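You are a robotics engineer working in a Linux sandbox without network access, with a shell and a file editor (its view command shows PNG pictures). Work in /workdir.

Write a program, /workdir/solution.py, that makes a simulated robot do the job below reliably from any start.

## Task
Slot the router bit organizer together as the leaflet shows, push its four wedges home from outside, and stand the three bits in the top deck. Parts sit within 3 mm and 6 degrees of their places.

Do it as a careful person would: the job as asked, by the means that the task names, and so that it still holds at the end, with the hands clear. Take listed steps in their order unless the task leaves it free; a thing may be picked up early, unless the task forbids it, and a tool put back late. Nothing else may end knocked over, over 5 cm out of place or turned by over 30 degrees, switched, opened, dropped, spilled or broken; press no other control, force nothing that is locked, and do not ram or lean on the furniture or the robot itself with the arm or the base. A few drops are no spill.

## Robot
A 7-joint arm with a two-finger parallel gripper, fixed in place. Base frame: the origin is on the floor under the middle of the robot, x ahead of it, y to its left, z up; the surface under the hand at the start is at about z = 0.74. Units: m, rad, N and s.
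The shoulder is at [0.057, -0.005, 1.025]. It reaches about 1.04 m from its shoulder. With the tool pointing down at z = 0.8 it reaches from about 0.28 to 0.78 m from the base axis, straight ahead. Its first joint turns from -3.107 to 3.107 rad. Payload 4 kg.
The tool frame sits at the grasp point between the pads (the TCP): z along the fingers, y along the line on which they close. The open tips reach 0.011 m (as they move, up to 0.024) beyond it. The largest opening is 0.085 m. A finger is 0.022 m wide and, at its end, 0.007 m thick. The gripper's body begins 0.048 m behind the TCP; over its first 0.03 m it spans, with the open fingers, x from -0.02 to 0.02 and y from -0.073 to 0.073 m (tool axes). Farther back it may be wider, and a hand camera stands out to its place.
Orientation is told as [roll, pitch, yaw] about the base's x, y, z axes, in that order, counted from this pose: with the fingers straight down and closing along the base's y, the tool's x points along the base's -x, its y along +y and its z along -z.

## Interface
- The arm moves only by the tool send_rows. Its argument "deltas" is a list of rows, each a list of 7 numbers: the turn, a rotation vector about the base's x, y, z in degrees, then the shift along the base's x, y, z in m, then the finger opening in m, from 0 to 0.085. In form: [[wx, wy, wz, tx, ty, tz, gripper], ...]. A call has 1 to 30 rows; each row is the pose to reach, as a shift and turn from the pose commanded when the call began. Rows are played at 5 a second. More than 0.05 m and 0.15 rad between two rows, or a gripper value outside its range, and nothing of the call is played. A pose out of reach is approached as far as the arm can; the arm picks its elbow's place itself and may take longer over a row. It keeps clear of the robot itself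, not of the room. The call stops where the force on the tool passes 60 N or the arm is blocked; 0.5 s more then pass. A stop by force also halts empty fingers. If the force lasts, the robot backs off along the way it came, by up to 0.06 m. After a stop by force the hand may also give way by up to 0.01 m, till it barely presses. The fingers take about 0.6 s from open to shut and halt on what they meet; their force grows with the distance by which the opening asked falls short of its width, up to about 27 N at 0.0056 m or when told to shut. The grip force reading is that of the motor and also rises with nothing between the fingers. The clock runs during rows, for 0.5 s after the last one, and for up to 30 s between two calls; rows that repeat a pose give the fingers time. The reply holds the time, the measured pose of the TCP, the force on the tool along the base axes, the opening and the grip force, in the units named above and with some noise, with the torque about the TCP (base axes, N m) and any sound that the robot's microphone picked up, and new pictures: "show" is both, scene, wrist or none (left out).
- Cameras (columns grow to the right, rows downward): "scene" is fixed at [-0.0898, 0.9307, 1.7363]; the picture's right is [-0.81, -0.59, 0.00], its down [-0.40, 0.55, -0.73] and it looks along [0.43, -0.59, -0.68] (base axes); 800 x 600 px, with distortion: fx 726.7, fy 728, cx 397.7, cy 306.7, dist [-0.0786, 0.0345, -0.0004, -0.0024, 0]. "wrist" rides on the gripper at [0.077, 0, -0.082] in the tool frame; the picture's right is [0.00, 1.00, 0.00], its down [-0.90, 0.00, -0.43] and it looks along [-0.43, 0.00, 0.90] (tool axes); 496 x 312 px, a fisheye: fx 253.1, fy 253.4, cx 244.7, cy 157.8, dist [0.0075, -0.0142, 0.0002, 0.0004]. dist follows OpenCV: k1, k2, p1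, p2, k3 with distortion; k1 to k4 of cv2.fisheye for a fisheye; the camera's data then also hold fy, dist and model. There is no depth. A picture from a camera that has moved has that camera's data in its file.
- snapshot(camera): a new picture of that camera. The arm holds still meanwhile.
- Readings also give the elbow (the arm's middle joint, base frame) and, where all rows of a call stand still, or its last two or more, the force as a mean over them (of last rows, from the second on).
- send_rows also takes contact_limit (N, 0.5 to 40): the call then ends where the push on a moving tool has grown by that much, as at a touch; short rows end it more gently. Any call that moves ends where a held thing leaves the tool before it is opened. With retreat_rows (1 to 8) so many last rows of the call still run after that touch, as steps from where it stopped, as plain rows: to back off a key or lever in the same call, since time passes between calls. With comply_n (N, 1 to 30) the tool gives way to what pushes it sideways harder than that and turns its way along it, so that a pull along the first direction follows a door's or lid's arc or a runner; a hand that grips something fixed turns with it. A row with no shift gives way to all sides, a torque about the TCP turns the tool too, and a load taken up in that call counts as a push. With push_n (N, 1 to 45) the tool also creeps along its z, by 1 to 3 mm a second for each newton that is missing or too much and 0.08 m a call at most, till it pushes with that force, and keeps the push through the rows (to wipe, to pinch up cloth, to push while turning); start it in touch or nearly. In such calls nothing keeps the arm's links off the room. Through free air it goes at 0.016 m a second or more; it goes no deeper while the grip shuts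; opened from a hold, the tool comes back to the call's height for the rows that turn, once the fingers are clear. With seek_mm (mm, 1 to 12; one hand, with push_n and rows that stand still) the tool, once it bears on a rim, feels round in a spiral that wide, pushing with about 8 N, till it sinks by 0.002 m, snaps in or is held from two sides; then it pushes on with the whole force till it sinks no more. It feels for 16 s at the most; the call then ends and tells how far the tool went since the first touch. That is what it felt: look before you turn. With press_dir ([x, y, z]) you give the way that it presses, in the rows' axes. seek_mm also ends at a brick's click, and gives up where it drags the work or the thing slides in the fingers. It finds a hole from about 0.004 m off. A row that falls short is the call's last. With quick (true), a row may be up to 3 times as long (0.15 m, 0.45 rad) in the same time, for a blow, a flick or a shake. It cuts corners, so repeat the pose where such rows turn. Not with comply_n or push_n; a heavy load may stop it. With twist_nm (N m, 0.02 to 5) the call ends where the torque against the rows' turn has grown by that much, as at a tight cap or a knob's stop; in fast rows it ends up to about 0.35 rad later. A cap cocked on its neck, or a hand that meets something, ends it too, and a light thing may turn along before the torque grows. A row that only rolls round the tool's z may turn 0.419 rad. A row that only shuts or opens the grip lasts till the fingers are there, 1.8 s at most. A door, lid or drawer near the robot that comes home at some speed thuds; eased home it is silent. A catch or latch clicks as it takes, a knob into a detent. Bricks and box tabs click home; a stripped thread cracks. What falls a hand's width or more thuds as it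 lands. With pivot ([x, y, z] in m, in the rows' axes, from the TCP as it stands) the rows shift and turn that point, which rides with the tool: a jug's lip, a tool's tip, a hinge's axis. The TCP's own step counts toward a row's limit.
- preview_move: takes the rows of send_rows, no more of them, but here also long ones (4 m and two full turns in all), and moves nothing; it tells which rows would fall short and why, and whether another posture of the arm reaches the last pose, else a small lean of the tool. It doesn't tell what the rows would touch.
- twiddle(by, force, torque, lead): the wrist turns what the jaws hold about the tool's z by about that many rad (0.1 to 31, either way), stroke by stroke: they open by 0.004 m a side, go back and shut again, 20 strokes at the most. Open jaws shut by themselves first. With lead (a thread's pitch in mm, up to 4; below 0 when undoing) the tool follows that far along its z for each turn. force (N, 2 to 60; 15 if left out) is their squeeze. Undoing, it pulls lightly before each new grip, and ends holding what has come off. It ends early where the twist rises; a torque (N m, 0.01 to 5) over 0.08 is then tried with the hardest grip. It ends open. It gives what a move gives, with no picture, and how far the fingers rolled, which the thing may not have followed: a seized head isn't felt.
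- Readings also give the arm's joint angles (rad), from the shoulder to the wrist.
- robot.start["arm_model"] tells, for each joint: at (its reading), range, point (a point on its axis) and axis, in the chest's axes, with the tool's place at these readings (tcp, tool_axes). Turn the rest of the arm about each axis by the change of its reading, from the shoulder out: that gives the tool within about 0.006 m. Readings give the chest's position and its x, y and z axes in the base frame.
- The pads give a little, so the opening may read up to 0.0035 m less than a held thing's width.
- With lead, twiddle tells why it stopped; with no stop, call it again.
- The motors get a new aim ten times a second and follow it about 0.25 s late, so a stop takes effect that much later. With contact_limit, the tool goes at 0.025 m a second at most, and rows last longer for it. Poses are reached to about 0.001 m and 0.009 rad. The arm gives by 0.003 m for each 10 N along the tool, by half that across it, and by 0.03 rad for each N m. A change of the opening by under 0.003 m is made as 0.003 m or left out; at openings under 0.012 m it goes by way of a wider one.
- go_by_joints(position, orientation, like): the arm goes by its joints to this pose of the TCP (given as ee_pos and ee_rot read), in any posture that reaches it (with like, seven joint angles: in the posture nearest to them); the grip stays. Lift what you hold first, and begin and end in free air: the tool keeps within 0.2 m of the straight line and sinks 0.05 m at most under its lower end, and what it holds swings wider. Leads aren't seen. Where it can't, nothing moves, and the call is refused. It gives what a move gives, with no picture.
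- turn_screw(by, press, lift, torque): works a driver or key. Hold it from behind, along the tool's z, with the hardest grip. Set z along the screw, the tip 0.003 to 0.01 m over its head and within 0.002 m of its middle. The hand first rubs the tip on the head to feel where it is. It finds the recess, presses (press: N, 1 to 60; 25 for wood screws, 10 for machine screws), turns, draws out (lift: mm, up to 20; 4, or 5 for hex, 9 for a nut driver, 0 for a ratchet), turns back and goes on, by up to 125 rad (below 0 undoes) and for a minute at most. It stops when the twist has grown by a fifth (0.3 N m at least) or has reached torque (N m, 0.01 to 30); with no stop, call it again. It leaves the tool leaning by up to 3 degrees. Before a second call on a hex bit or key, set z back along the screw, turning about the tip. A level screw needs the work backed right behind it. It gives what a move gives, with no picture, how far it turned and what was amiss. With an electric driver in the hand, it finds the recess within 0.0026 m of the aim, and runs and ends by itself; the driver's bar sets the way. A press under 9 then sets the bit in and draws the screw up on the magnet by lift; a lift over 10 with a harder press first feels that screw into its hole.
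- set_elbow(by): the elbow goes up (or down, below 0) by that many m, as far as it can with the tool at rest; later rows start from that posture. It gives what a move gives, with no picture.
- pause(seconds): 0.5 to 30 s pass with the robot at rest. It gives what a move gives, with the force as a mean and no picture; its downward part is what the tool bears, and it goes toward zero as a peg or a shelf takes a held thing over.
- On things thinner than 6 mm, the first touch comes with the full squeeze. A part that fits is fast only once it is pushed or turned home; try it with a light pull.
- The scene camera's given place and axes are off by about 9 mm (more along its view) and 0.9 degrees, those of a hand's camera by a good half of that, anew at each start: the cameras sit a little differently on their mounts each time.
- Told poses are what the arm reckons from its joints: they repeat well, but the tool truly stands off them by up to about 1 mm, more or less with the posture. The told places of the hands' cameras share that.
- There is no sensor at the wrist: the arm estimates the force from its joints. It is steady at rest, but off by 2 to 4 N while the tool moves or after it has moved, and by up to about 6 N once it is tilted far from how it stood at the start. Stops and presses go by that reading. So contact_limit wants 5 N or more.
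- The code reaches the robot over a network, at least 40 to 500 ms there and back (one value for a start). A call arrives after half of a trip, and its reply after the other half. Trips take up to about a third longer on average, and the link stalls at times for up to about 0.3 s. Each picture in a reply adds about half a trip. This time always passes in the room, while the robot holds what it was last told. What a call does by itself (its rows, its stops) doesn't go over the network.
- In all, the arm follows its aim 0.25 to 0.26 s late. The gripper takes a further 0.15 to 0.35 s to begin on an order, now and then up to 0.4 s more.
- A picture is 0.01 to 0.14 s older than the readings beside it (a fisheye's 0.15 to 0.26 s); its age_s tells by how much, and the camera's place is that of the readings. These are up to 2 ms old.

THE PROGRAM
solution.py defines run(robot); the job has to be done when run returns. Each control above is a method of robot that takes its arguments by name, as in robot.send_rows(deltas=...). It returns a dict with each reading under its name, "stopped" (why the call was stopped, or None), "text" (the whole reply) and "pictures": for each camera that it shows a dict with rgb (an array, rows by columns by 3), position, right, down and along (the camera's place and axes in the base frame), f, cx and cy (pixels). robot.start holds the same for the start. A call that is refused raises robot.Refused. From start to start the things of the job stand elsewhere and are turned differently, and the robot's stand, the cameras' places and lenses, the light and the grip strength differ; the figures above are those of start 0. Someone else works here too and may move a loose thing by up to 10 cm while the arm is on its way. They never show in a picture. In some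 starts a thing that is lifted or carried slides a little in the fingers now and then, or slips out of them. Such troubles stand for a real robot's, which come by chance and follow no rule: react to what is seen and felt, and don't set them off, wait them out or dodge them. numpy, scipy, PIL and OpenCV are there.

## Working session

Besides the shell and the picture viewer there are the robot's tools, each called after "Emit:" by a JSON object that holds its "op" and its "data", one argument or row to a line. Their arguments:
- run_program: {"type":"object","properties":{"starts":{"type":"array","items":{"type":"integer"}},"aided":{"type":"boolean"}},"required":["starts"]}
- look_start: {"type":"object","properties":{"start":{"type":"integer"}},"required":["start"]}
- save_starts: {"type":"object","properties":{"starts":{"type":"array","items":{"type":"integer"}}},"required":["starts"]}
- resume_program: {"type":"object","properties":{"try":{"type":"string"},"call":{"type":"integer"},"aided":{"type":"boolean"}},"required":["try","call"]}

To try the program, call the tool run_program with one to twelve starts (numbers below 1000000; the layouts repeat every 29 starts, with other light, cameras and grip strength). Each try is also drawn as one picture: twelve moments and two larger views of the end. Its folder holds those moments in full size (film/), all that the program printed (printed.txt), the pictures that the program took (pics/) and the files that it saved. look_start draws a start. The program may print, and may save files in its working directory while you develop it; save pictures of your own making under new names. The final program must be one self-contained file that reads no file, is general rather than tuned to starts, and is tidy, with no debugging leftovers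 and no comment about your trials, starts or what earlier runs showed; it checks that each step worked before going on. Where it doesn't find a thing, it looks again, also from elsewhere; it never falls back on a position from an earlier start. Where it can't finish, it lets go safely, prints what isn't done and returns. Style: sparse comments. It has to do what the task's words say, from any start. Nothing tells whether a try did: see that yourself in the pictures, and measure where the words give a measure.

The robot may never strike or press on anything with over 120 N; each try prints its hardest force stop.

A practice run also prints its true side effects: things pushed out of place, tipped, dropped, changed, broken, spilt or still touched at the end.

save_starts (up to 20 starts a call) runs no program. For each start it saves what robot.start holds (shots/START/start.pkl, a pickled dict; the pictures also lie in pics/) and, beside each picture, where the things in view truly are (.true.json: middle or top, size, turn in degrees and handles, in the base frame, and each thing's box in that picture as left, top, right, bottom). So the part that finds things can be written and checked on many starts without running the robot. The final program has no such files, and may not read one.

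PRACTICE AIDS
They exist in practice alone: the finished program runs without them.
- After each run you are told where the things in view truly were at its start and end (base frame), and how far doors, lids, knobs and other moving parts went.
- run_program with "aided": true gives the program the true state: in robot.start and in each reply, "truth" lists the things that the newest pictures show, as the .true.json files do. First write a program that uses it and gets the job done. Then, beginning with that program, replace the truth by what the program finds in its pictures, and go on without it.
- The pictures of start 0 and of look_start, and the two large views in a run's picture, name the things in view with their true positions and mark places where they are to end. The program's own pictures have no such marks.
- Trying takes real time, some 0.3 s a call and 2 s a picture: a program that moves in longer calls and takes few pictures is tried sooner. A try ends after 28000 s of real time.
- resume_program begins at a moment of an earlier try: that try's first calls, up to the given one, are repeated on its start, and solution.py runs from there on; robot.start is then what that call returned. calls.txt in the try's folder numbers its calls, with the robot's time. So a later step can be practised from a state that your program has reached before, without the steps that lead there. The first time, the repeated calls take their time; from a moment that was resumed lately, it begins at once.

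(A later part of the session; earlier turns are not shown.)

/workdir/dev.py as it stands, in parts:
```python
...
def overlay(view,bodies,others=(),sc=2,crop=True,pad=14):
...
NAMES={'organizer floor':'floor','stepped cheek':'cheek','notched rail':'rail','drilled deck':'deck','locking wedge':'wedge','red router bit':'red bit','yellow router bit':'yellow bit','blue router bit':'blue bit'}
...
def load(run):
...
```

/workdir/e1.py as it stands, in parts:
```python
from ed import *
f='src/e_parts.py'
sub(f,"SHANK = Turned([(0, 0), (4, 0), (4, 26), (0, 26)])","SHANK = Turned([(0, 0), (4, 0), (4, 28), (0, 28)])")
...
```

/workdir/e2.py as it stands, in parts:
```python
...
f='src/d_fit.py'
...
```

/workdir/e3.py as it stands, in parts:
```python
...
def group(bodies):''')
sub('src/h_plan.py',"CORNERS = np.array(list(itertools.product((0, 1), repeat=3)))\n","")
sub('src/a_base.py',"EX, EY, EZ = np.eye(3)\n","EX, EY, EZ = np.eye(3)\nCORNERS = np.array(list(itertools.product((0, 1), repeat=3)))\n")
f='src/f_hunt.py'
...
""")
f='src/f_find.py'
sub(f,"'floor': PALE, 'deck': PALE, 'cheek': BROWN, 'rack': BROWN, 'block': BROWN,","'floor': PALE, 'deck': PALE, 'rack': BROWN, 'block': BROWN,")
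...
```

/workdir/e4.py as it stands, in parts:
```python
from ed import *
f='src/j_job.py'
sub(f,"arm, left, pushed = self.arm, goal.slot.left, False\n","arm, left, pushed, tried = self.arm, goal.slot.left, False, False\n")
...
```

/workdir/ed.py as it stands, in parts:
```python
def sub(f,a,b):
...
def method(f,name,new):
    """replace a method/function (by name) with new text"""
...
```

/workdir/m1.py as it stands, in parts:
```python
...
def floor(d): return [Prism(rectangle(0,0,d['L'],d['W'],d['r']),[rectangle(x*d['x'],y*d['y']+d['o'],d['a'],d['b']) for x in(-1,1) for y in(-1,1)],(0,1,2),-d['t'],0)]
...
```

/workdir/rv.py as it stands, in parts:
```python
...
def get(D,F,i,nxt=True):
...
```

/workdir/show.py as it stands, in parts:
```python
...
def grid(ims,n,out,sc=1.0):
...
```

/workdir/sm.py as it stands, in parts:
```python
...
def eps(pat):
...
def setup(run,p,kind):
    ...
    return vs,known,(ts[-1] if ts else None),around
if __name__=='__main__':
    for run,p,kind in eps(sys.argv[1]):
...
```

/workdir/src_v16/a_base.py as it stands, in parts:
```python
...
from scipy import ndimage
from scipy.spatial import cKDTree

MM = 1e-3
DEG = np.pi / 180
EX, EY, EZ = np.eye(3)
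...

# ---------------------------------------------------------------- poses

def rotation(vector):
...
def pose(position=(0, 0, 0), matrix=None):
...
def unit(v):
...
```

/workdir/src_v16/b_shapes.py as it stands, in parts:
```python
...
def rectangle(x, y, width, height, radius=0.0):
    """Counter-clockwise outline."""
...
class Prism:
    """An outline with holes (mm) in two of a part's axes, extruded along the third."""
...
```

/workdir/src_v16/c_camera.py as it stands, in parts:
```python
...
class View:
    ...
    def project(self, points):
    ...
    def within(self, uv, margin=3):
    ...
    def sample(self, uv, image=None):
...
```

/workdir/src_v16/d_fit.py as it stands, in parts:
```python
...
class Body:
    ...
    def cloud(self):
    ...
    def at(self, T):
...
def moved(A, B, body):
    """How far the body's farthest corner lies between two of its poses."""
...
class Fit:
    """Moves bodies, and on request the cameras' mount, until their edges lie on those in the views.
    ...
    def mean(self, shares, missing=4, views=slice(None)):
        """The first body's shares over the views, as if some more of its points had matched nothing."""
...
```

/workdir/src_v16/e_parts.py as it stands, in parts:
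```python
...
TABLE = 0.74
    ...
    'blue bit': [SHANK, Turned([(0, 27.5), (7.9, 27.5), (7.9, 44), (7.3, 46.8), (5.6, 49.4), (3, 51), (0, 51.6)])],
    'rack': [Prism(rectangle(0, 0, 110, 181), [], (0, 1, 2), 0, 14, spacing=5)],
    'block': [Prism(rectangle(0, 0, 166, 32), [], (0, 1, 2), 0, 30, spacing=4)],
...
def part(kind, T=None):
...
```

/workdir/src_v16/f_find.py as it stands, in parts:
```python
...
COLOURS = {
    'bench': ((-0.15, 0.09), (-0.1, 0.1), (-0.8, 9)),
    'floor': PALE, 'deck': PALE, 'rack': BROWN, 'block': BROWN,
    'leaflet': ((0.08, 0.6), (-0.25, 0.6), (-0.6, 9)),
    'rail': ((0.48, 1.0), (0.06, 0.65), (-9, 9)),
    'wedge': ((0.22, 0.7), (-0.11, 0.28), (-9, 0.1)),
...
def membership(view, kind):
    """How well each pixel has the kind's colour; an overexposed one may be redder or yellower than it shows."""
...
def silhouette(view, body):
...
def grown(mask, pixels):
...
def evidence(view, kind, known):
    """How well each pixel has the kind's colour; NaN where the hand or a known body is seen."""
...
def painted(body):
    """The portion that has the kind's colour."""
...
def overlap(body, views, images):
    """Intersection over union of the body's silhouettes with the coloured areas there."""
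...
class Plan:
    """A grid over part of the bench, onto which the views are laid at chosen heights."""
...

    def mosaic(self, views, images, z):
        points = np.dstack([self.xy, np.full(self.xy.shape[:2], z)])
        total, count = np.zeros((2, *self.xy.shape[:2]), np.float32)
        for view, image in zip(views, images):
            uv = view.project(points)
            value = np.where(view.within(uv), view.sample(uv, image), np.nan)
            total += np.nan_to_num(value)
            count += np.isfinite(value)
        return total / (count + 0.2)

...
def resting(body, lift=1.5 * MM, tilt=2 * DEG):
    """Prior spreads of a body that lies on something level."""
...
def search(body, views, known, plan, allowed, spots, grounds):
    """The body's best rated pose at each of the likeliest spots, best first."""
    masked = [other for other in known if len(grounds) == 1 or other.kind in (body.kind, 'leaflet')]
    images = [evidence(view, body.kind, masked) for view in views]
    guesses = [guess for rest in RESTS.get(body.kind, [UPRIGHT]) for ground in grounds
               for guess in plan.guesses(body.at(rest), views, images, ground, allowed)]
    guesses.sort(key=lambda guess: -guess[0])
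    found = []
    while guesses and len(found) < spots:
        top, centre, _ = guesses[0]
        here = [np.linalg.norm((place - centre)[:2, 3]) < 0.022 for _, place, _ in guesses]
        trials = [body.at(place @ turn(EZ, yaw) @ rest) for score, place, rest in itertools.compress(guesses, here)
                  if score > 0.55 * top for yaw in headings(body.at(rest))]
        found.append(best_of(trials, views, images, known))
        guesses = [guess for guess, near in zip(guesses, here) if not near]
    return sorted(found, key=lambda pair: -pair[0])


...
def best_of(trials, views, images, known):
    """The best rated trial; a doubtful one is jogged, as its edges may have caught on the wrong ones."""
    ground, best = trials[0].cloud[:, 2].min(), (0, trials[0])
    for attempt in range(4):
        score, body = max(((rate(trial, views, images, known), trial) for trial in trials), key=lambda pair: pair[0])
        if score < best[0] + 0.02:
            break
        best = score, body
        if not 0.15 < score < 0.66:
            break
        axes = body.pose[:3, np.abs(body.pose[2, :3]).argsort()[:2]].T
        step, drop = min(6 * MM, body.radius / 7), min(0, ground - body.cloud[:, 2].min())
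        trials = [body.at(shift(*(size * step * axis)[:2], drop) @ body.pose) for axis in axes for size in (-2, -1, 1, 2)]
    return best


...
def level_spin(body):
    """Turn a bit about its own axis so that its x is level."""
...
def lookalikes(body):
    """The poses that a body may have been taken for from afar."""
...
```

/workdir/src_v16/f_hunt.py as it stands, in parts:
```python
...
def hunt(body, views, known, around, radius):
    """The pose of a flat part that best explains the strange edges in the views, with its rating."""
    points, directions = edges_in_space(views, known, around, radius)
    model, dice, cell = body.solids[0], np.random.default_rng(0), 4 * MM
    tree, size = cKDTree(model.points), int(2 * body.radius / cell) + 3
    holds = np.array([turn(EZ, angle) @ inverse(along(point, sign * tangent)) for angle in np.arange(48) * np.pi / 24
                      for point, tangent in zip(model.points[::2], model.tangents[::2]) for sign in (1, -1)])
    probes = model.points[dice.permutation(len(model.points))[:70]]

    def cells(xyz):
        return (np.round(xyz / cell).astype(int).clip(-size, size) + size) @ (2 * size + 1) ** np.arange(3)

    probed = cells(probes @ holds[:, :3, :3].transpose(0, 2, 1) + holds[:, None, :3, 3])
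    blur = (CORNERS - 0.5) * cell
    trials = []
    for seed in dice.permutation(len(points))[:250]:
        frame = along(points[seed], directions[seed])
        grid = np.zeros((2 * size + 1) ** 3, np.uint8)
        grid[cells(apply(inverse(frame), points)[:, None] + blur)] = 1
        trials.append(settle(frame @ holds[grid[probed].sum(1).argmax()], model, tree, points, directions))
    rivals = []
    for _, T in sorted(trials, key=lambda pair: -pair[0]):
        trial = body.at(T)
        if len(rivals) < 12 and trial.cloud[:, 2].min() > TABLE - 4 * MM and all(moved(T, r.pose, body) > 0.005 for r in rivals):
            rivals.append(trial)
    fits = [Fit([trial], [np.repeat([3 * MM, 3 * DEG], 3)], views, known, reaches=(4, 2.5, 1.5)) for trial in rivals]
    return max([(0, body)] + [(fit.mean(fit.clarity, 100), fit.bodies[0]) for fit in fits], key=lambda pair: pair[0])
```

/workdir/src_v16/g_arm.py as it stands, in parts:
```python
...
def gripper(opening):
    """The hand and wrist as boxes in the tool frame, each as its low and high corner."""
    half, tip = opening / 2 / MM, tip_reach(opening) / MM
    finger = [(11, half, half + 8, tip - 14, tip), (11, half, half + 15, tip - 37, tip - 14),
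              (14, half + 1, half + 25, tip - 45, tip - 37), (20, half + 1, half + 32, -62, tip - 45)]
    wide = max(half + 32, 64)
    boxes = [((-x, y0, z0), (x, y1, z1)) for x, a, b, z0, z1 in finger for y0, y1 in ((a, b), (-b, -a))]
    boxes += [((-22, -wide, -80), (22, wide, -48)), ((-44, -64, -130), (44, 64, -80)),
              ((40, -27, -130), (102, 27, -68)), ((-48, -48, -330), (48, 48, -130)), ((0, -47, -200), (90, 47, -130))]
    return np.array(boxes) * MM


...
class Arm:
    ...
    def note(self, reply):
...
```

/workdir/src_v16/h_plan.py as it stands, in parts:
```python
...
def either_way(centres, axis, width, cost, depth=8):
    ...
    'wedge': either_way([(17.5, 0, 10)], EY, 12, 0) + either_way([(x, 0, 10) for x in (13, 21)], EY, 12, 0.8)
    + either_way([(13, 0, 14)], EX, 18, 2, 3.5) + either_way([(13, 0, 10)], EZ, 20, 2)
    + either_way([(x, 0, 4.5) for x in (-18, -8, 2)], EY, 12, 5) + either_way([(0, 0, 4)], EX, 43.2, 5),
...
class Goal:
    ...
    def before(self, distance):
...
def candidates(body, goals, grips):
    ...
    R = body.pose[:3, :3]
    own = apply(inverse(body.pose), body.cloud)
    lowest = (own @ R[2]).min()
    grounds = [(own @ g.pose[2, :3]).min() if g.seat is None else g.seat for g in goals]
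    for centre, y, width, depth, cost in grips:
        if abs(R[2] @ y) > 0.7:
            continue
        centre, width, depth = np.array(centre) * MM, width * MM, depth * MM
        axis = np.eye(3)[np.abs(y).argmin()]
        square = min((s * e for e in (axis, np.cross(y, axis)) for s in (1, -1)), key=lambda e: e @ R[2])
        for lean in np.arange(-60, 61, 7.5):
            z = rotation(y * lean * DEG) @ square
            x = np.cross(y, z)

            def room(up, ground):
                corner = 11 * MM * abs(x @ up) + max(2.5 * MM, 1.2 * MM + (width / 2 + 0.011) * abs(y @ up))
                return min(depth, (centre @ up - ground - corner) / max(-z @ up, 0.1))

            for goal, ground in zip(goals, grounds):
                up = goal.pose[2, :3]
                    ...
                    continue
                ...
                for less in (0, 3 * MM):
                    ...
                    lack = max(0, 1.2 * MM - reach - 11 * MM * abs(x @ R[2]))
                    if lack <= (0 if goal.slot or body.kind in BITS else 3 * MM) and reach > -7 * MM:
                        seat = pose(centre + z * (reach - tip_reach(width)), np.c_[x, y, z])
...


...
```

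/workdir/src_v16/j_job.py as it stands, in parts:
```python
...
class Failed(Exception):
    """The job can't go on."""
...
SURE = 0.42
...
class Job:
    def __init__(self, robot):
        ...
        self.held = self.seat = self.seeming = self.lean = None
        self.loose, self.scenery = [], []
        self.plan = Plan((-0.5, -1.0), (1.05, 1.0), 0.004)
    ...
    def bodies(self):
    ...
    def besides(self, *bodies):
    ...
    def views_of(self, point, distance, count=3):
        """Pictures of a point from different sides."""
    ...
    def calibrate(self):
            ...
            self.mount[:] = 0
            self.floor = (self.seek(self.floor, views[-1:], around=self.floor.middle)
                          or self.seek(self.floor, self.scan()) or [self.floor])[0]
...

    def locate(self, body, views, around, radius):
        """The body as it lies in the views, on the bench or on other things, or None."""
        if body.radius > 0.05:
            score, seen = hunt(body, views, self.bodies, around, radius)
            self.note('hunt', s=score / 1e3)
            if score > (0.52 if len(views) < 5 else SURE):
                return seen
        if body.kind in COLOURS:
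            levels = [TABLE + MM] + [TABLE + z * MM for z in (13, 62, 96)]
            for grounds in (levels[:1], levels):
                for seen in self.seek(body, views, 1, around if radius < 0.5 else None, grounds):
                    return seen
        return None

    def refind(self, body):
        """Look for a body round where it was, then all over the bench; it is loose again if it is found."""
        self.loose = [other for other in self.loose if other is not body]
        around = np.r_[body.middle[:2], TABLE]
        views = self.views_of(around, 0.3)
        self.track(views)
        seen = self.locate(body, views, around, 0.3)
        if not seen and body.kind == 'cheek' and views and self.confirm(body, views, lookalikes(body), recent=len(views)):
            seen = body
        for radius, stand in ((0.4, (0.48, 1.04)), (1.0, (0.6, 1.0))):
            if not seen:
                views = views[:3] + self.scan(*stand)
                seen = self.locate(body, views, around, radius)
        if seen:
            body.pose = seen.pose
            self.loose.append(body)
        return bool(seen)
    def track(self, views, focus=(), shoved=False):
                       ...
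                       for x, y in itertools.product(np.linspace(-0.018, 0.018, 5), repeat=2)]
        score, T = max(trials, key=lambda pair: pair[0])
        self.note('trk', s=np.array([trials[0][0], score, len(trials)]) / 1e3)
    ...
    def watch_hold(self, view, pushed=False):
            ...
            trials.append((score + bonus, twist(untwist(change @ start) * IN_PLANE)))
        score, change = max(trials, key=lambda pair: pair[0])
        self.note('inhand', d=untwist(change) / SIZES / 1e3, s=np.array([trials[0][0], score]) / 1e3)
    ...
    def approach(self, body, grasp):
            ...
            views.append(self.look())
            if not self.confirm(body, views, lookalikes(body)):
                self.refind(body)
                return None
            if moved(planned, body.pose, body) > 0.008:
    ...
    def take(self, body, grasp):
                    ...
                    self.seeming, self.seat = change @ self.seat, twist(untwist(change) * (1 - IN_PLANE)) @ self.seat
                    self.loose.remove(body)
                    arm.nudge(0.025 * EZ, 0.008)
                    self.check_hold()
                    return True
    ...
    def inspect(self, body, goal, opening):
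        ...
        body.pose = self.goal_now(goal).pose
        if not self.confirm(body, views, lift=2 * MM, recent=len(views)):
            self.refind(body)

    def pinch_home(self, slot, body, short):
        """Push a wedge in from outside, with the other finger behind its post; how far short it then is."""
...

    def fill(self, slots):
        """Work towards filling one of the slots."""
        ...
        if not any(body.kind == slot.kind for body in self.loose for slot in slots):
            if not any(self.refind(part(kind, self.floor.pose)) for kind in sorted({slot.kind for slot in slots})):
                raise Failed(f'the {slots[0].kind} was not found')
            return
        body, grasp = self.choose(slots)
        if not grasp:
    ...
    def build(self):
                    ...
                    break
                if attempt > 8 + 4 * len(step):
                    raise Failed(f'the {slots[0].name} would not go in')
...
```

```bash
cd /workdir; cat > e.py <<'E'
from ed import *
sub('a_base.py','from scipy.spatial import cKDTree\n','from scipy.spatial import cKDTree\nfrom scipy.spatial.transform import Rotation\n')
sub('f_find.py','def mosaic(self, views, images, z):','def mosaic(self, views, images, z, doubt=0.2):')
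sub('f_find.py','return total / (count + 0.2)','return total / (count + doubt)')
sub('e_parts.py',"Prism(rectangle(0, 0, 110, 181), [], (0, 1, 2), 0, 14, spacing=5)","Prism(rectangle(0, 0, 110, 181), [rectangle(x, 0, 14, 90) for x in (-30, 30)], (0, 1, 2), 0, 14, spacing=4)")
E
python e.py; cat >> src/f_hunt.py <<'E'


def patches(views, images, plan, allowed, count):
    """The points in space at which the views best agree on a small coloured patch."""
    heights = TABLE + np.arange(0.5, 32) * plan.cell
    volume = np.array([plan.mosaic(views, images, z, doubt=1) for z in heights])
    volume = (ndimage.gaussian_filter(volume, 1) - ndimage.gaussian_filter(volume, 4)) * allowed
    peaks = np.argwhere((volume == ndimage.maximum_filter(volume, 13)) & (volume > 0.1))
    return [np.r_[plan.xy[i, j], heights[k]] for k, i, j in peaks[np.argsort(-volume[tuple(peaks.T)])[:count]]]


def tumble(body, views, images, centre, count=24):
    """Poses of a small body, turned any way, that cover the coloured patch round a point."""
    dice, shape = np.random.default_rng(0), painted(body.at(np.eye(4)))
    own = 0.9 * (dice.permutation(shape.cloud)[:50] - shape.middle)
    patch = []
    for view, image in zip(views, images):
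        middle, scale = view.project(centre), view.focal[0] / np.linalg.norm(centre - view.pose[:3, 3])
        pixels = np.argwhere(image > 0.5)[:, ::-1]
        pixels = pixels[np.linalg.norm(pixels - middle, axis=1) < 1.2 * shape.radius * scale]
        if view.within(middle) and len(pixels) > 20:
            patch.append((view, np.nan_to_num(image, nan=0.5), dice.permutation(pixels)[:20].astype(np.float32), scale))
    turns, places = Rotation.from_quat(dice.normal(size=(2000, 4))), centre + dice.normal(0, 3 * MM, (2000, 3))

    def cover(turns, places):
        points = own @ turns.as_matrix().transpose(0, 2, 1) + places[:, None]
        scores = -100 * np.maximum(TABLE - points[..., 2].min(1), 0)
        for view, image, pixels, scale in patch:
            uv = view.project(points).astype(np.float32)
            gaps = ((uv[:, :, None] - pixels) ** 2).sum(-1).min(1)
            scores += view.sample(uv, image).mean(1) + np.exp(-gaps / (6 * MM * scale) ** 2).mean(1)
        return scores

    scores = cover(turns, places)
    best = np.argsort(-scores)[:200]
    turns, places, scores = turns[best].as_quat(), places[best], scores[best]
    for spread in np.linspace(1, 0.3, 40):
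        quaternions = unit(turns + dice.normal(0, 0.07 * spread, turns.shape))
        points = places + dice.normal(0, 2.5 * MM * spread, places.shape)
        trial = cover(Rotation.from_quat(quaternions), points)
        better = trial > scores
        turns[better], places[better], scores[better] = quaternions[better], points[better], trial[better]
    poses = []
    for k in np.argsort(-scores):
        T = pose(places[k], Rotation.from_quat(turns[k]).as_matrix()) @ pose(-shape.middle)
        if len(poses) < count and all(moved(T, other, body) > 6 * MM for other in poses):
            poses.append(T)
    return poses
E
cat > sm2.py <<'E'
from sm import *
def one(run,p,kind):
    s=setup(run,p,kind)
    if not s or not s[2]: return
    vs,known,t,around=s; body=part(kind); t0=time.time()
    plan=Plan(around[:2]-.3,around[:2]+.3,.004); allowed=np.linalg.norm(plan.xy-around[:2],axis=-1)<.25
    images=[evidence(v,kind,[k for k in known if k.kind in (kind,'leaflet')]) for v in vs]; out=[]; best=(0,None)
    for c in patches(vs,images,plan,allowed,4):
        r=[]
        for k,T in enumerate(tumble(body,vs,images,c)):
            b=body.at(T); f=Fit([b],[np.repeat([4*MM,12*DEG],3)],vs,known,reaches=(4,2.5,1.5))
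            r.append((f.matched.sum()/(f.sighted.sum()+4+.05*f.sighted.max())*overlap(b,vs,images),k,b,f.mean(f.clarity,10)))
        sc,k,b,cl=max(r,key=lambda x:x[0]); best=max(best,(sc,b),key=lambda x:x[0])
        out.append('%.2f/%.2f#%d d%.0f t%.0f'%(sc,cl,k,np.linalg.norm(b.middle-t['centre'])*1e3,np.arccos(b.pose[2,2])/DEG))
    print(run,p,kind[:3],'t',t['tilt'],'|',' | '.join(out),'%.0fs'%(time.time()-t0),flush=True)
    return vs,best[1],known
if __name__=='__main__':
    ims=[]
    for e in eps(sys.argv[1]):
        if len(sys.argv)>2 and e[0][9:] not in sys.argv[2:]: continue
        r=one(*e)
        if r and r[1]: ims+=[cv2.resize(im,(200,200)) for v in r[0] for im in [overlay(v,[r[1]],r[2],sc=4)] if im.size]
    grid(ims,9,'v/a.jpg')
E
python sm2.py 018
```

```text
018_start59 116 wed t 90 | 0.22/0.32#11 d86 t30 | 0.44/0.55#0 d1 t91 | 0.48/0.48#19 d248 t103 | 0.15/0.28#6 d71 t53 6s
018_start59 135 wed t 0 | 0.71/0.59#4 d10 t157 | 0.16/0.43#10 d128 t107 | 0.13/0.26#0 d105 t121 | 0.40/0.61#18 d247 t105 6s
018_start59 179 blu t 0 | 0.81/0.72#10 d1 t2 2s
018_start60 66 wed t 90 | 0.54/0.66#8 d3 t96 | 0.25/0.45#21 d97 t156 | 0.42/0.49#2 d199 t103 | 0.27/0.43#12 d194 t86 6s
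018_start60 86 wed t 158 | 0.33/0.46#23 d376 t147 | 0.23/0.41#11 d10 t61 | 0.32/0.50#1 d102 t91 | 0.17/0.29#23 d165 t80 7s
018_start61 58 wed t 90 | 0.71/0.73#13 d2 t91 | 0.25/0.38#22 d131 t93 | 0.33/0.62#2 d312 t89 | 0.30/0.45#2 d83 t65 7s
018_start61 77 wed t 90 | 0.80/0.77#2 d3 t100 | 0.54/0.61#21 d235 t127 | 0.27/0.45#11 d129 t13 | 0.24/0.36#1 d286 t132 6s
018_start61 110 wed t 90 | 0.64/0.70#2 d1 t93 | 0.20/0.52#19 d219 t37 | 0.17/0.33#0 d55 t100 | 0.32/0.45#14 d69 t31 8s
018_start61 135 wed t 90 | 0.65/0.67#0 d1 t106 | 0.32/0.44#1 d180 t139 | 0.31/0.40#17 d225 t80 | 0.31/0.44#4 d244 t93 7s
018_start62 106 wed t 82 | 0.24/0.34#15 d42 t98 | 0.58/0.82#6 d2 t82 | 0.34/0.41#21 d278 t124 | 0.37/0.51#15 d232 t70 7s
018_start65 109 wed t 0 | 0.69/0.69#2 d3 t4 | 0.61/0.68#10 d6 t1 | 0.42/0.55#10 d308 t135 | 0.19/0.29#19 d95 t77 7s
018_start65 133 blu t 0 | 0.70/0.79#10 d1 t0 | 0.13/0.28#16 d52 t174 | 0.12/0.33#2 d65 t92 6s
```

View /workdir/v/a.jpg

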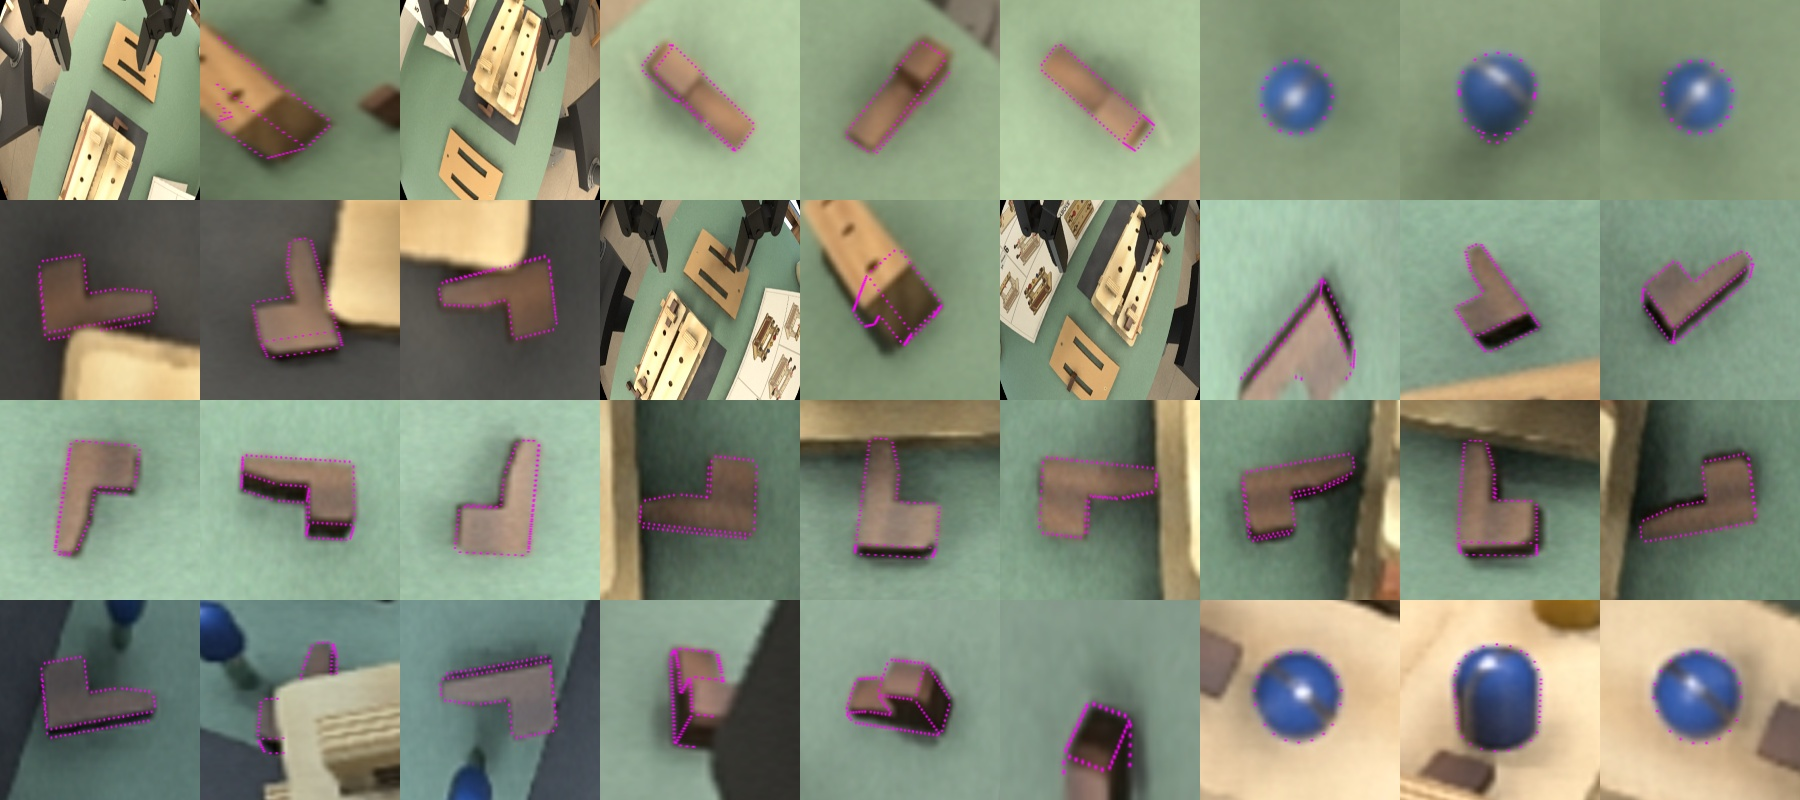

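```bash
cd /workdir; cat > q3.py <<'E'
from sm import *
vs,known,t,around=setup('018_start60',86,'wedge'); ims=[]
for v in vs:
    e=evidence(v,'wedge',[k for k in known if k.kind in ('wedge','leaflet')]); u=v.project(np.array(t['centre'])).astype(int)
    sl=np.s_[max(u[1]-40,0):u[1]+40,max(u[0]-40,0):u[0]+40]
    ims+=[cv2.resize(x,(320,320),interpolation=cv2.INTER_CUBIC) for x in (v.rgb[sl][...,::-1],(np.dstack([np.nan_to_num(e[sl],nan=.3)]*3)*255).astype(np.uint8))]
    im=overlay(v,[k for k in known if k.kind=='rack'],sc=4,crop=False)[::-1,::-1]; ims.append(cv2.resize(im[max(u[1]-40,0)*4:(u[1]+40)*4,max(u[0]-40,0)*4:(u[0]+40)*4],(320,320)))
grid(ims,3,'v/b.jpg')
E
python q3.py
```

```text
(no output)
```

View /workdir/v/b.jpg

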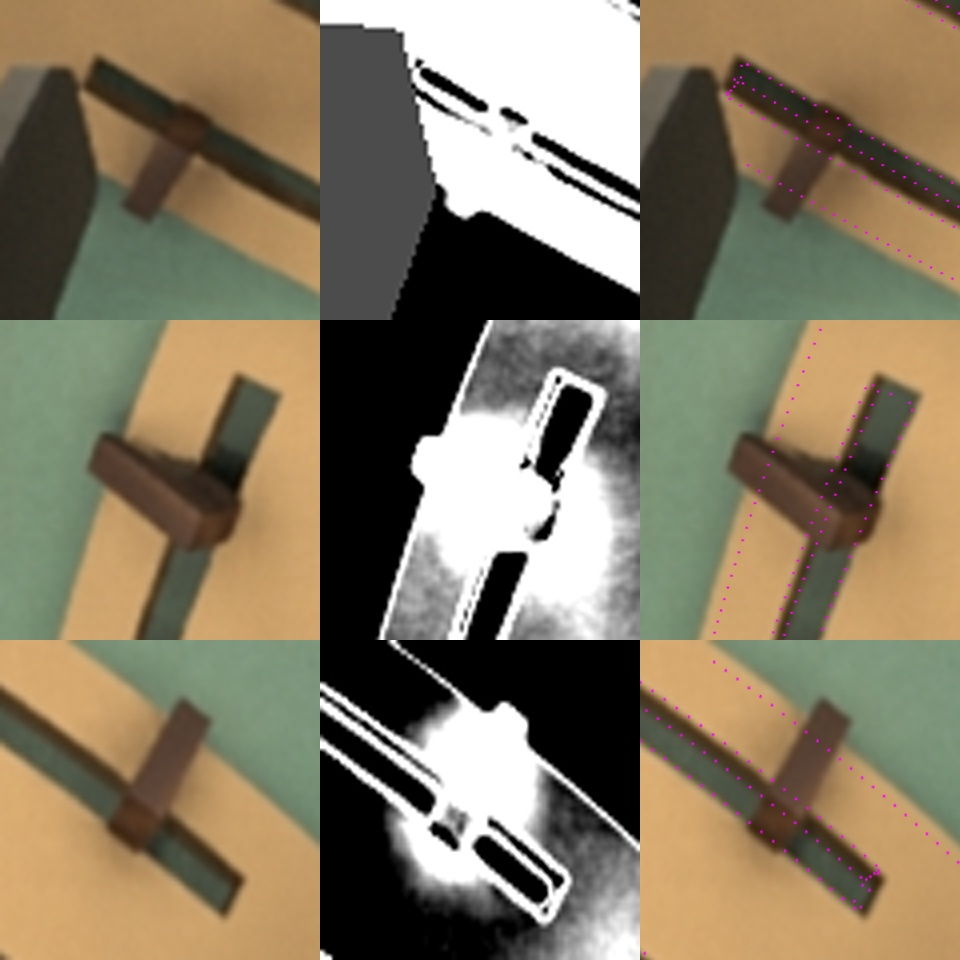

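```bash
cd /workdir; cat > e.py <<'E'
from ed import *
method('f_find.py','evidence','''
def evidence(view, kind, known, on_top=False):
    """How well each pixel has the kind's colour; NaN where the hand or a known body is seen.

    For a thing that may lie on top of other bodies, only the pixels with their own colours are ruled out.
    """
    image, tint = membership(view, kind), np.dstack(view.tints)
    hidden = np.zeros(image.shape, bool)
    for body in [*view.covers, *known]:
        key = id(body.solids[0]), body.pose.tobytes(), view.mount.tobytes()
        if key not in view.masks:
            view.masks[key] = ndimage.binary_fill_holes(silhouette(view, body))
        mask = view.masks[key]
        if not on_top or body.kind in (kind, 'hand', 'leaflet'):
            hidden |= mask
        elif mask.any():
            image[mask] *= (np.abs(tint[mask] - np.median(tint[mask], 0)) > [0.12, 0.12, 0.45]).any(1)
    image[grown(hidden, 2)] = np.nan
    return image
''')
sub('f_find.py','''    masked = [other for other in known if len(grounds) == 1 or other.kind in (body.kind, 'leaflet')]
    images = [evidence(view, body.kind, masked) for view in views]
''','''    images = [evidence(view, body.kind, known, len(grounds) > 1) for view in views]
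''')
E
python e.py; sed -i "s/evidence(v,kind,\[k for k in known if k.kind in (kind,'leaflet')\])/evidence(v,kind,known,True)/" sm2.py; sed -i "s/evidence(v,'wedge',\[k for k in known if k.kind in ('wedge','leaflet')\])/evidence(v,'wedge',known,True)/" q3.py; python q3.py; python sm2.py 018 59 60
```

```text
018_start59 116 wed t 90 | 0.47/0.60#0 d2 t77 | 0.35/0.47#10 d173 t83 | 0.34/0.47#17 d212 t83 | 0.29/0.52#21 d179 t92 7s
018_start59 135 wed t 0 | 0.71/0.59#4 d10 t157 | 0.19/0.51#19 d239 t89 | 0.36/0.51#13 d218 t158 | 0.13/0.32#23 d234 t135 6s
018_start59 179 blu t 0 | 0.81/0.72#10 d1 t2 3s
018_start60 66 wed t 90 | 0.60/0.72#3 d1 t90 | 0.26/0.44#0 d187 t125 | 0.11/0.23#19 d113 t26 | 0.10/0.21#23 d80 t29 7s
018_start60 86 wed t 158 | 0.56/0.71#23 d2 t158 | 0.39/0.57#19 d367 t84 | 0.12/0.29#4 d174 t68 | 0.11/0.27#9 d192 t56 7s
```

View /workdir/v/b.jpg

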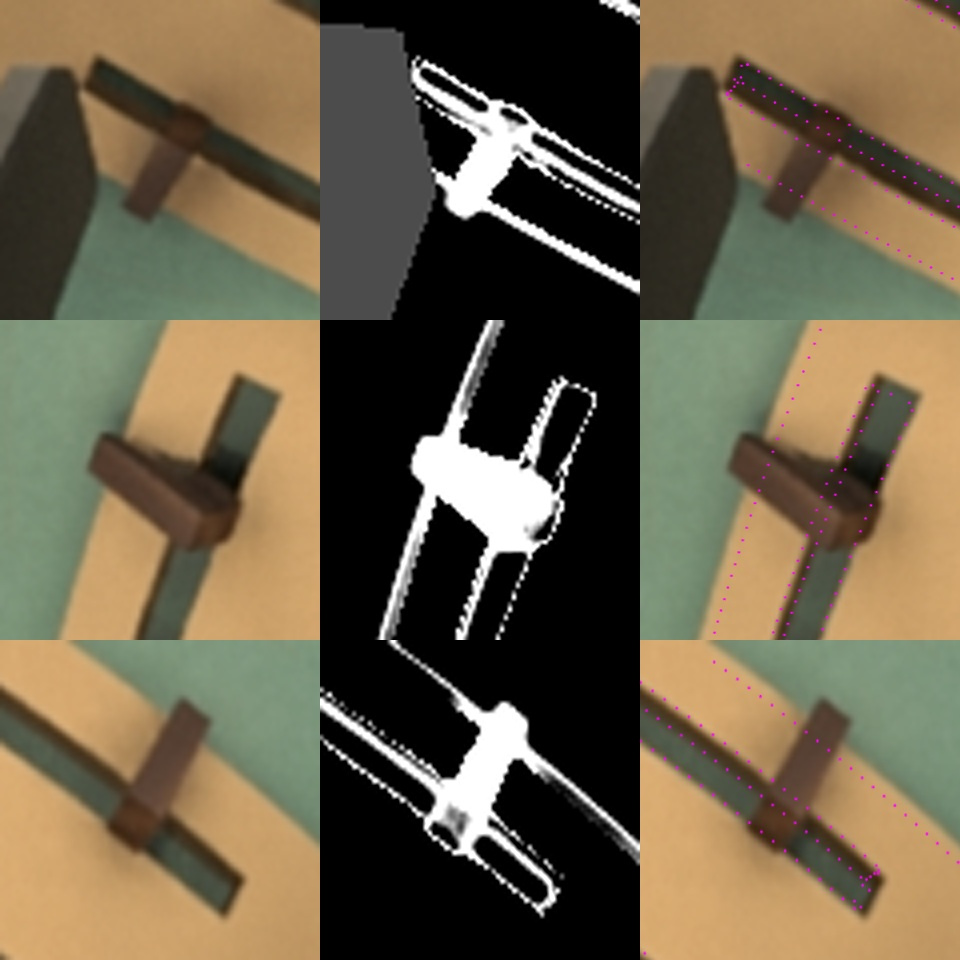

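```bash
cd /workdir; cat > nc.py <<'E'
from rv import *
import re
for d in sorted(glob.glob(f'runs/{sys.argv[1]}_start*')):
    try: lines=open(d+'/log.txt').read().split('\n'); L=pickle.load(open(d+'/dev.pkl','rb'))['looks']
    except: continue
    o=[]
    for l in lines:
        m=re.search(r'p(\d+) +take (.*?) \[(.*?)\]',l)
        if m: kind=m[2]; pos=np.array([float(x) for x in m[3].split()])/1e3; p0=int(m[1])
        if 'conf s' in l: sc=re.search(r'\[(.*?)\]',l)[1].split()[:3]
        m=re.search(r'p(\d+) +confirm False',l)
        if m and int(m[1])-p0<=3:
            T=[np.linalg.norm(t['centre']-pos) for t in L[int(m[1])-1]['truth'] or [] if NAMES.get(t['name'])==kind]
            if T and min(T)<.03: o.append('%s p%s+%d d%.0f %s'%(kind[:4],m[1],int(m[1])-p0,min(T)*1e3,'/'.join(sc)))
    if o: print(d[5:],' | '.join(o))
E
python nc.py '01[6-8]'
```

```text
016_start24 chee p12+3 d5 0.29/0.21/0.8 | chee p13+1 d6 0.37/0.41/0.8
017_start39 blue p148+1 d7 0.37/0.55/0.48
018_start59 rail p75+3 d4 0.24/0.14/0.77 | wedg p128+1 d15 0.14/0.16/0.32
018_start62 chee p43+1 d15 0.31/0.31/0.8
018_start63 rail p92+2 d3 0.49/0.12/0.95 | rail p97+2 d2 0.43/0.01/0.94 | rail p102+2 d2 0.45/0.12/0.95
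```

```bash
cd /workdir; cat > e.py <<'E'
from ed import *
sub('g_arm.py',"((-44, -64, -130), (44, 64, -80))","((-51, -64, -130), (44, 64, -78))")
sub('h_plan.py',"either_way([(13, 0, 14)], EX, 18, 2, 3.5)","either_way([(13, 0, z) for z in (8, 11, 14)], EX, 18, 2, 3.5)")
sub('h_plan.py',"""            x = np.cross(y, z)

            def room""","""            x = np.cross(y, z)
            faces = sides[np.abs(sides @ x) < 11 * MM] @ z

            def room""")
sub('h_plan.py',"""        axis = np.eye(3)[np.abs(y).argmin()]
""","""        sides = own[np.abs((own - centre) @ y) > width / 2 - 2 * MM] - centre
        axis = np.eye(3)[np.abs(y).argmin()]
""")
sub('h_plan.py',"""and reach > -7 * MM:""","""and reach > faces.min(initial=1) + 4 * MM:""")
sub('f_find.py',"""    image[grown(hidden, 2)] = np.nan
""","""    if on_top:
        image = cv2.morphologyEx(image, cv2.MORPH_OPEN, np.ones((3, 3), np.uint8))
    image[grown(hidden, 2)] = np.nan
""")
method('f_find.py','rate','''
def rate(body, views, images, known, spreads=None):
    """Fit the body where it is guessed and tell how well edges and colours bear it out; upright is likelier."""
    fit = Fit([body], [resting(body) if spreads is None else spreads], views, known, reaches=(6, 4, 2.5, 1.5))
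    share = fit.matched.sum() / (fit.sighted.sum() + 4 + 0.05 * fit.sighted.max())
    return share * overlap(body, views, images) * (1 if body.pose[2, 2] > 0.9 else 0.9)
''')
method('f_hunt.py','tumble','''
def tumble(body, views, images, known, centre):
    """The pose of a small part, turned any way, that best explains the coloured patch round a point, with its rating."""
    dice, shape = np.random.default_rng(0), painted(body.at(np.eye(4)))
    own = 0.9 * (dice.permutation(shape.cloud)[:50] - shape.middle)
    patch = []
    for view, image in zip(views, images):
        middle, scale = view.project(centre), view.focal[0] / np.linalg.norm(centre - view.pose[:3, 3])
        pixels = np.argwhere(image > 0.5)[:, ::-1]
        pixels = pixels[np.linalg.norm(pixels - middle, axis=1) < 1.2 * shape.radius * scale]
        if view.within(middle) and len(pixels) > 20:
            patch.append((view, np.nan_to_num(image, nan=0.5), dice.permutation(pixels)[:20], scale))

    def cover(guesses):
        points = own @ Rotation.from_quat(guesses[:, 3:]).as_matrix().transpose(0, 2, 1) + guesses[:, None, :3]
        scores = -100 * np.maximum(TABLE - points[..., 2].min(1), 0)
        for view, image, pixels, scale in patch:
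            uv = view.project(points)
            gaps = ((uv[:, :, None] - pixels) ** 2).sum(-1).min(1)
            scores += view.sample(uv, image).mean(1) + np.exp(-gaps / (6 * MM * scale) ** 2).mean(1)
        return scores

    guesses = np.c_[dice.normal(centre, 3 * MM, (2000, 3)), unit(dice.normal(size=(2000, 4)))]
    guesses = guesses[np.argsort(-cover(guesses))[:200]]
    for spread in np.linspace(1, 0.3, 40):
        tried = dice.normal(guesses, spread * np.repeat([2.5 * MM, 0.07], (3, 4)))
        guesses = np.where((cover(tried) > cover(guesses))[:, None], tried, guesses)
    rivals = []
    for guess in guesses[np.argsort(-cover(guesses))]:
        T = pose(guess[:3], Rotation.from_quat(guess[3:]).as_matrix()) @ pose(-shape.middle)
        if len(rivals) < 48 and all(moved(T, rival.pose, body) > 5 * MM for rival in rivals):
            rivals.append(body.at(T))
    return best_pair((rate(rival, views, images, known, np.repeat([4 * MM, 12 * DEG], 3)), rival) for rival in rivals)
''')
sub('a_base.py','''# ---------------------------------------------------------------- poses
''','''def best_pair(pairs):
    """The (score, thing) pair with the highest score."""
    return max(pairs, key=lambda pair: pair[0])


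# ---------------------------------------------------------------- poses
''')
sub('f_find.py',"max(((rate(trial, views, images, known), trial) for trial in trials), key=lambda pair: pair[0])","best_pair((rate(trial, views, images, known), trial) for trial in trials)")
sub('f_hunt.py',"max([(0, body)] + [(fit.mean(fit.clarity, 100), fit.bodies[0]) for fit in fits], key=lambda pair: pair[0])","best_pair([(0, body)] + [(fit.mean(fit.clarity, 100), fit.bodies[0]) for fit in fits])")
sub('j_job.py',"score, T = max(trials, key=lambda pair: pair[0])","score, T = best_pair(trials)")
sub('j_job.py',"score, change = max(trials, key=lambda pair: pair[0])","score, change = best_pair(trials)")
method('j_job.py','seek','''
    def region(self, around, radius):
        """A plan and the part of it to search: round a point or else the bench, less where finds came to nothing."""
        plan, allowed = self.plan, self.area
        if radius < 0.5:
            plan = Plan(around[:2] - radius - 0.1, around[:2] + radius + 0.1, 0.004)
            allowed = np.linalg.norm(plan.xy - around[:2], axis=-1) < radius
        return plan, allowed & (sum(np.linalg.norm(plan.xy - place[:2], axis=-1) < 0.022 for place in self.letdowns) < 2)

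    def seek(self, body, views, count=1, around=None, radius=1.0, grounds=(TABLE + MM,)):
        """Up to count bodies like this one in the views."""
        found = []
        for score, seen in search(body, views, self.besides(body), *self.region(around, radius), 2 * count + 1, grounds):
            if score > SURE and len(found) < count and all(np.linalg.norm(seen.middle - o.middle) > 0.012 for o in found):
                level_spin(seen)
                found.append(seen)
        return found
''')
sub('j_job.py',"self.seek(self.floor, views[-1:], around=self.floor.middle)","self.seek(self.floor, views[-1:], 1, self.floor.middle, 0.25)")
sub('j_job.py',"self.loose, self.scenery = [], []","self.loose, self.scenery, self.letdowns = [], [], []")
method('j_job.py','confirm','''
    def confirm(self, body, views, others=(), recent=1):
        """Refine a loose body in close views, trying other poses too; False if the recent ones don't show it."""
        known, last = self.besides(body), slice(-recent, None)
        settled = body.cloud[:, 2].min() < TABLE + 5 * MM and np.abs(body.pose[2, :3]).max() > 0.995
        lift, tilt = (0.7 * MM, DEG) if settled else (2 * MM, 3 * DEG)
        fits = [Fit([seen], [resting(seen, lift, tilt)], views, known, reaches=(6, 4, 2.5, 1.5))
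                for seen in map(body.at, [body.pose, *others])]
        fit = max(fits, key=lambda each: each.mean(each.clarity) + 0.04 * (each is fits[0]))
        seen, colour = fit.bodies[0], 0.8
        if body.kind in COLOURS and recent == 1:
            colour = overlap(seen, views[last], [evidence(views[-1], body.kind, known)])
        score = fit.mean(fit.clarity, 2, last) * (1 + colour) / 2
        self.note('conf', s=np.r_[score, fit.mean(fit.weakest, 2, last), colour, fits.index(fit)] / 1e3)
        if score < 0.37 or fit.mean(fit.weakest, 2, last) < 0.15:
            return len(views) > recent and self.confirm(body, views[last], recent=recent)
        body.pose = seen.pose
        level_spin(body)
        return True
''')
sub('j_job.py',"""        if not self.confirm(body, views, lift=2 * MM, recent=len(views)):
            self.refind(body)

    def pinch""","""        if not self.confirm(body, views, recent=len(views)):
            self.refind(body)

    def pinch""")
sub('j_job.py',"views, lift=2 * MM, recent","views, recent")
method('j_job.py','locate','''
    def locate(self, body, views, around, radius):
        """The body as it lies in the views, on the bench or on other things, or None."""
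        if body.radius > 0.05:
            score, seen = hunt(body, views, self.bodies, around, radius)
            self.note('hunt', s=score / 1e3)
            if score > (0.52 if len(views) < 5 else SURE):
                return seen
        if body.kind in COLOURS:
            levels = [TABLE + MM] + [TABLE + z * MM for z in (13, 62, 96)]
            for grounds in (levels[:1], levels):
                for seen in self.seek(body, views, 1, around, radius, grounds):
                    return seen
        return self.rummage(body, views, around, radius) if body.radius < 0.05 else None

    def rummage(self, body, views, around, radius):
        """A small part that lies aslant, from a closer look at the likeliest patches of its colour, or None."""
        images = [evidence(view, body.kind, self.bodies, on_top=True) for view in views]
        for centre in patches(views, images, *self.region(around, radius), 2 if len(views) < 5 else 3):
            close = self.views_of(centre, 0.22)
            images = [evidence(view, body.kind, self.bodies, on_top=True) for view in close]
            for point in patches(close, images, *self.region(centre, 0.04), 1) if len(close) > 1 else []:
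                score, seen = tumble(body, close, images, self.bodies, point)
                self.note('tumble', s=score / 1e3, at=point)
                if score > SURE:
                    level_spin(seen)
                    return seen
            self.letdowns.append(centre)
        return None
''')
sub('j_job.py',"""            if not self.confirm(body, views, lookalikes(body)):
                self.refind(body)""","""            if not self.confirm(body, views, lookalikes(body)):
                self.letdowns.append(body.middle)
                self.refind(body)""")
sub('j_job.py',"""                    self.loose.remove(body)
                    arm.nudge""","""                    self.loose.remove(body)
                    self.letdowns.clear()
                    arm.nudge""")
sub('j_job.py',"""            if not any(self.refind(part(kind, self.floor.pose)) for kind in sorted({slot.kind for slot in slots})):
                raise Failed(f'the {slots[0].kind} was not found')
            return
""","""            return self.fetch(sorted({slot.kind for slot in slots}))
""")
sub('j_job.py',"""    def fill(self, slots):""","""    def fetch(self, kinds):
        \"\"\"Look all over for a missing part, at last also where finds came to nothing before.\"\"\"
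        for attempt in range(2):
            if any(self.refind(part(kind, self.floor.pose)) for kind in kinds):
                return
            self.letdowns.clear()
        raise Failed(f'the {kinds[0]} was not found')

    def fill(self, slots):""")
sub('j_job.py',"attempt > 8 + 4 * len(step)","attempt > 16 + 6 * len(step)")
sub('j_job.py',"self.locate(body, views, around, 0.3)","self.locate(body, views, around, 0.27)")
E
python e.py; cat > sm2.py <<'E'
from sm import *
def one(run,p,kind):
    s=setup(run,p,kind)
    if not s or not s[2]: return
    vs,known,t,around=s; body=part(kind); t0=time.time()
    plan=Plan(around[:2]-.3,around[:2]+.3,.004); allowed=np.linalg.norm(plan.xy-around[:2],axis=-1)<.25
    images=[evidence(v,kind,known,True) for v in vs]; out=[]
    for c in patches(vs,images,plan,allowed,2):
        sc,b=tumble(body,vs,images,known,c)
        out.append('%.2f d%.0f t%.0f'%(sc,np.linalg.norm(b.middle-t['centre'])*1e3,np.arccos(b.pose[2,2])/DEG))
    print(run,p,kind[:3],'t',t['tilt'],'|',' | '.join(out),'%.0fs'%(time.time()-t0),flush=True)
for e in eps(sys.argv[1]):
    if len(sys.argv)>2 and e[0][9:] not in sys.argv[2:]: continue
    one(*e)
E
python sm2.py '01[4578]'
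```

```text
014_start12 119 blu t 92 | 0.63 d1 t95 | 0.17 d71 t13 10s
014_start14 68 wed t 0 | 0.73 d1 t0 | 0.20 d273 t161 8s
014_start14 85 wed t 0 | 0.85 d1 t1 | 0.24 d320 t46 8s
014_start14 130 red t 0 | 0.29 d21 t65 5s
014_start15 165 blu t 90 | 0.66 d1 t92 | 0.05 d63 t51 10s
014_start17 97 wed t 90 | 0.70 d2 t92 | 0.28 d213 t137 8s
014_start17 152 yel t 90 | 0.57 d15 t23 6s
014_start17 219 yel t 90 | 0.44 d14 t4 | 0.09 d49 t150 10s
014_start5 118 yel t 0 | 0.82 d2 t0 6s
015_start17 118 blu t 90 | 0.63 d4 t89 6s
015_start17 135 blu t 90 | 0.62 d1 t88 | 0.05 d90 t21 10s
015_start17 174 yel t 90 | 0.26 d25 t28 5s
015_start19 101 wed t 151 | 0.69 d1 t146 | 0.28 d101 t157 9s
015_start23 126 yel t 90 | 0.58 d20 t22 5s
017_start30 94 wed t 0 | 0.76 d1 t0 | 0.24 d195 t141 9s
017_start30 101 wed t 90 | 0.74 d2 t89 | 0.12 d187 t116 7s
017_start39 127 blu t 90 | 0.62 d3 t87 5s
017_start39 144 blu t 90 | 0.69 d1 t93 6s
017_start44 66 wed t 151 | 0.78 d7 t162 | 0.05 d237 t143 6s
018_start59 116 wed t 90 | 0.44 d2 t78 | 0.38 d171 t125 9s
018_start59 135 wed t 0 | 0.77 d2 t1 | 0.48 d240 t91 8s
018_start59 179 blu t 0 | 0.82 d1 t1 7s
018_start60 66 wed t 90 | 0.55 d0 t91 | 0.29 d200 t124 9s
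018_start60 86 wed t 158 | 0.52 d2 t158 | 0.46 d365 t88 7s
018_start61 58 wed t 90 | 0.64 d1 t80 | 0.22 d338 t111 9s
018_start61 77 wed t 90 | 0.74 d2 t98 | 0.23 d137 t144 8s
018_start61 110 wed t 90 | 0.63 d1 t93 | 0.36 d69 t17 10s
018_start61 135 wed t 90 | 0.67 d1 t94 | 0.32 d225 t41 9s
018_start62 106 wed t 82 | 0.32 d249 t21 | 0.29 d26 t75 8s
018_start65 109 wed t 0 | 0.34 d79 t95 | 0.69 d3 t4 8s
018_start65 133 blu t 0 | 0.70 d1 t1 | 0.21 d51 t179 10s
```

```bash
cd /workdir; cat > e.py <<'E'
from ed import *
sub('f_hunt.py',"""    own = 0.9 * (dice.permutation(shape.cloud)[:50] - shape.middle)
""","""    own = 0.9 * (dice.permutation(shape.cloud)[:50] - shape.middle)
    whole = dice.permutation(body.at(np.eye(4)).cloud)[:100] - shape.middle
""")
sub('f_hunt.py',"""        points = own @ Rotation.from_quat(guesses[:, 3:]).as_matrix().transpose(0, 2, 1) + guesses[:, None, :3]
        scores = -100 * np.maximum(TABLE - points[..., 2].min(1), 0)
""","""        turns = Rotation.from_quat(guesses[:, 3:]).as_matrix()
        points = own @ turns.transpose(0, 2, 1) + guesses[:, None, :3]
        scores = -100 * np.maximum(TABLE - MM - guesses[:, 2] - (whole @ turns[:, 2].T).min(0), 0)
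""")
E
python e.py; python sm2.py '01[45]' 17 23 14| grep -v wed; cat pl2.py; cat pl4.py
```

```text
014_start14 130 red t 0 | 0.58 d9 t17 4s
014_start17 152 yel t 90 | 0.49 d6 t125 6s
014_start17 219 yel t 90 | 0.43 d14 t9 | 0.09 d53 t151 10s
015_start17 118 blu t 90 | 0.63 d4 t89 5s
015_start17 135 blu t 90 | 0.56 d2 t92 | 0.06 d89 t25 9s
015_start17 174 yel t 90 | 0.19 d32 t42 4s
015_start23 126 yel t 90 | 0.43 d7 t129 4s
from pl import *
# random drops: plan only
rng=np.random.default_rng(int(sys.argv[1])); runs=sorted(glob.glob('runs/01[45]_*'))
for it in range(int(sys.argv[2])):
    run=runs[rng.integers(len(runs))][5:]; S=pickle.load(open(f'runs/{run}/dev.pkl','rb'))['states']; k=rng.integers(len(S)); j=job(run,k)
    todo=[s for s in ([x for x in st if not x.body] for st in j.steps) if s]
    if not todo: continue
    bs=[b for b in j.loose if b.kind==todo[0][0].kind]
    if not bs: continue
    b=bs[0]; rests=RESTS.get(b.kind,[UPRIGHT]+LAYINGS['cheek']); r=rng.integers(1,len(rests))
    if b.kind=='deck': r=0
    for tr in range(200):
        t=rng.uniform()**2; xy=b.middle[:2]*(1-t)+j.floor.pose[:2,3]*t+rng.normal(0,.04,2); c=b.at(turn(EZ,rng.uniform(0,6.3))@rests[r]); c.pose=pose(np.r_[xy-c.middle[:2],TABLE-c.cloud[:,2].min()])@c.pose
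        if cKDTree(np.vstack([o.cloud for o in j.besides(b)])).query(c.cloud)[0].min()>.004: break
    b.pose=c.pose; level_spin(b); j.fallen=b
    plan(j,'%s:%d r%d R%.2f'%(run[4:],k,r,np.hypot(*xy)))
from pl import *
from pl import _restore
for i,(tag,s) in enumerate(pickle.load(open('fails.pkl','rb'))):
    if i in (3,5,6,10): continue
    j=Job(R()); _restore(j,s); plan(j,j.fallen.kind+' '+tag)
```

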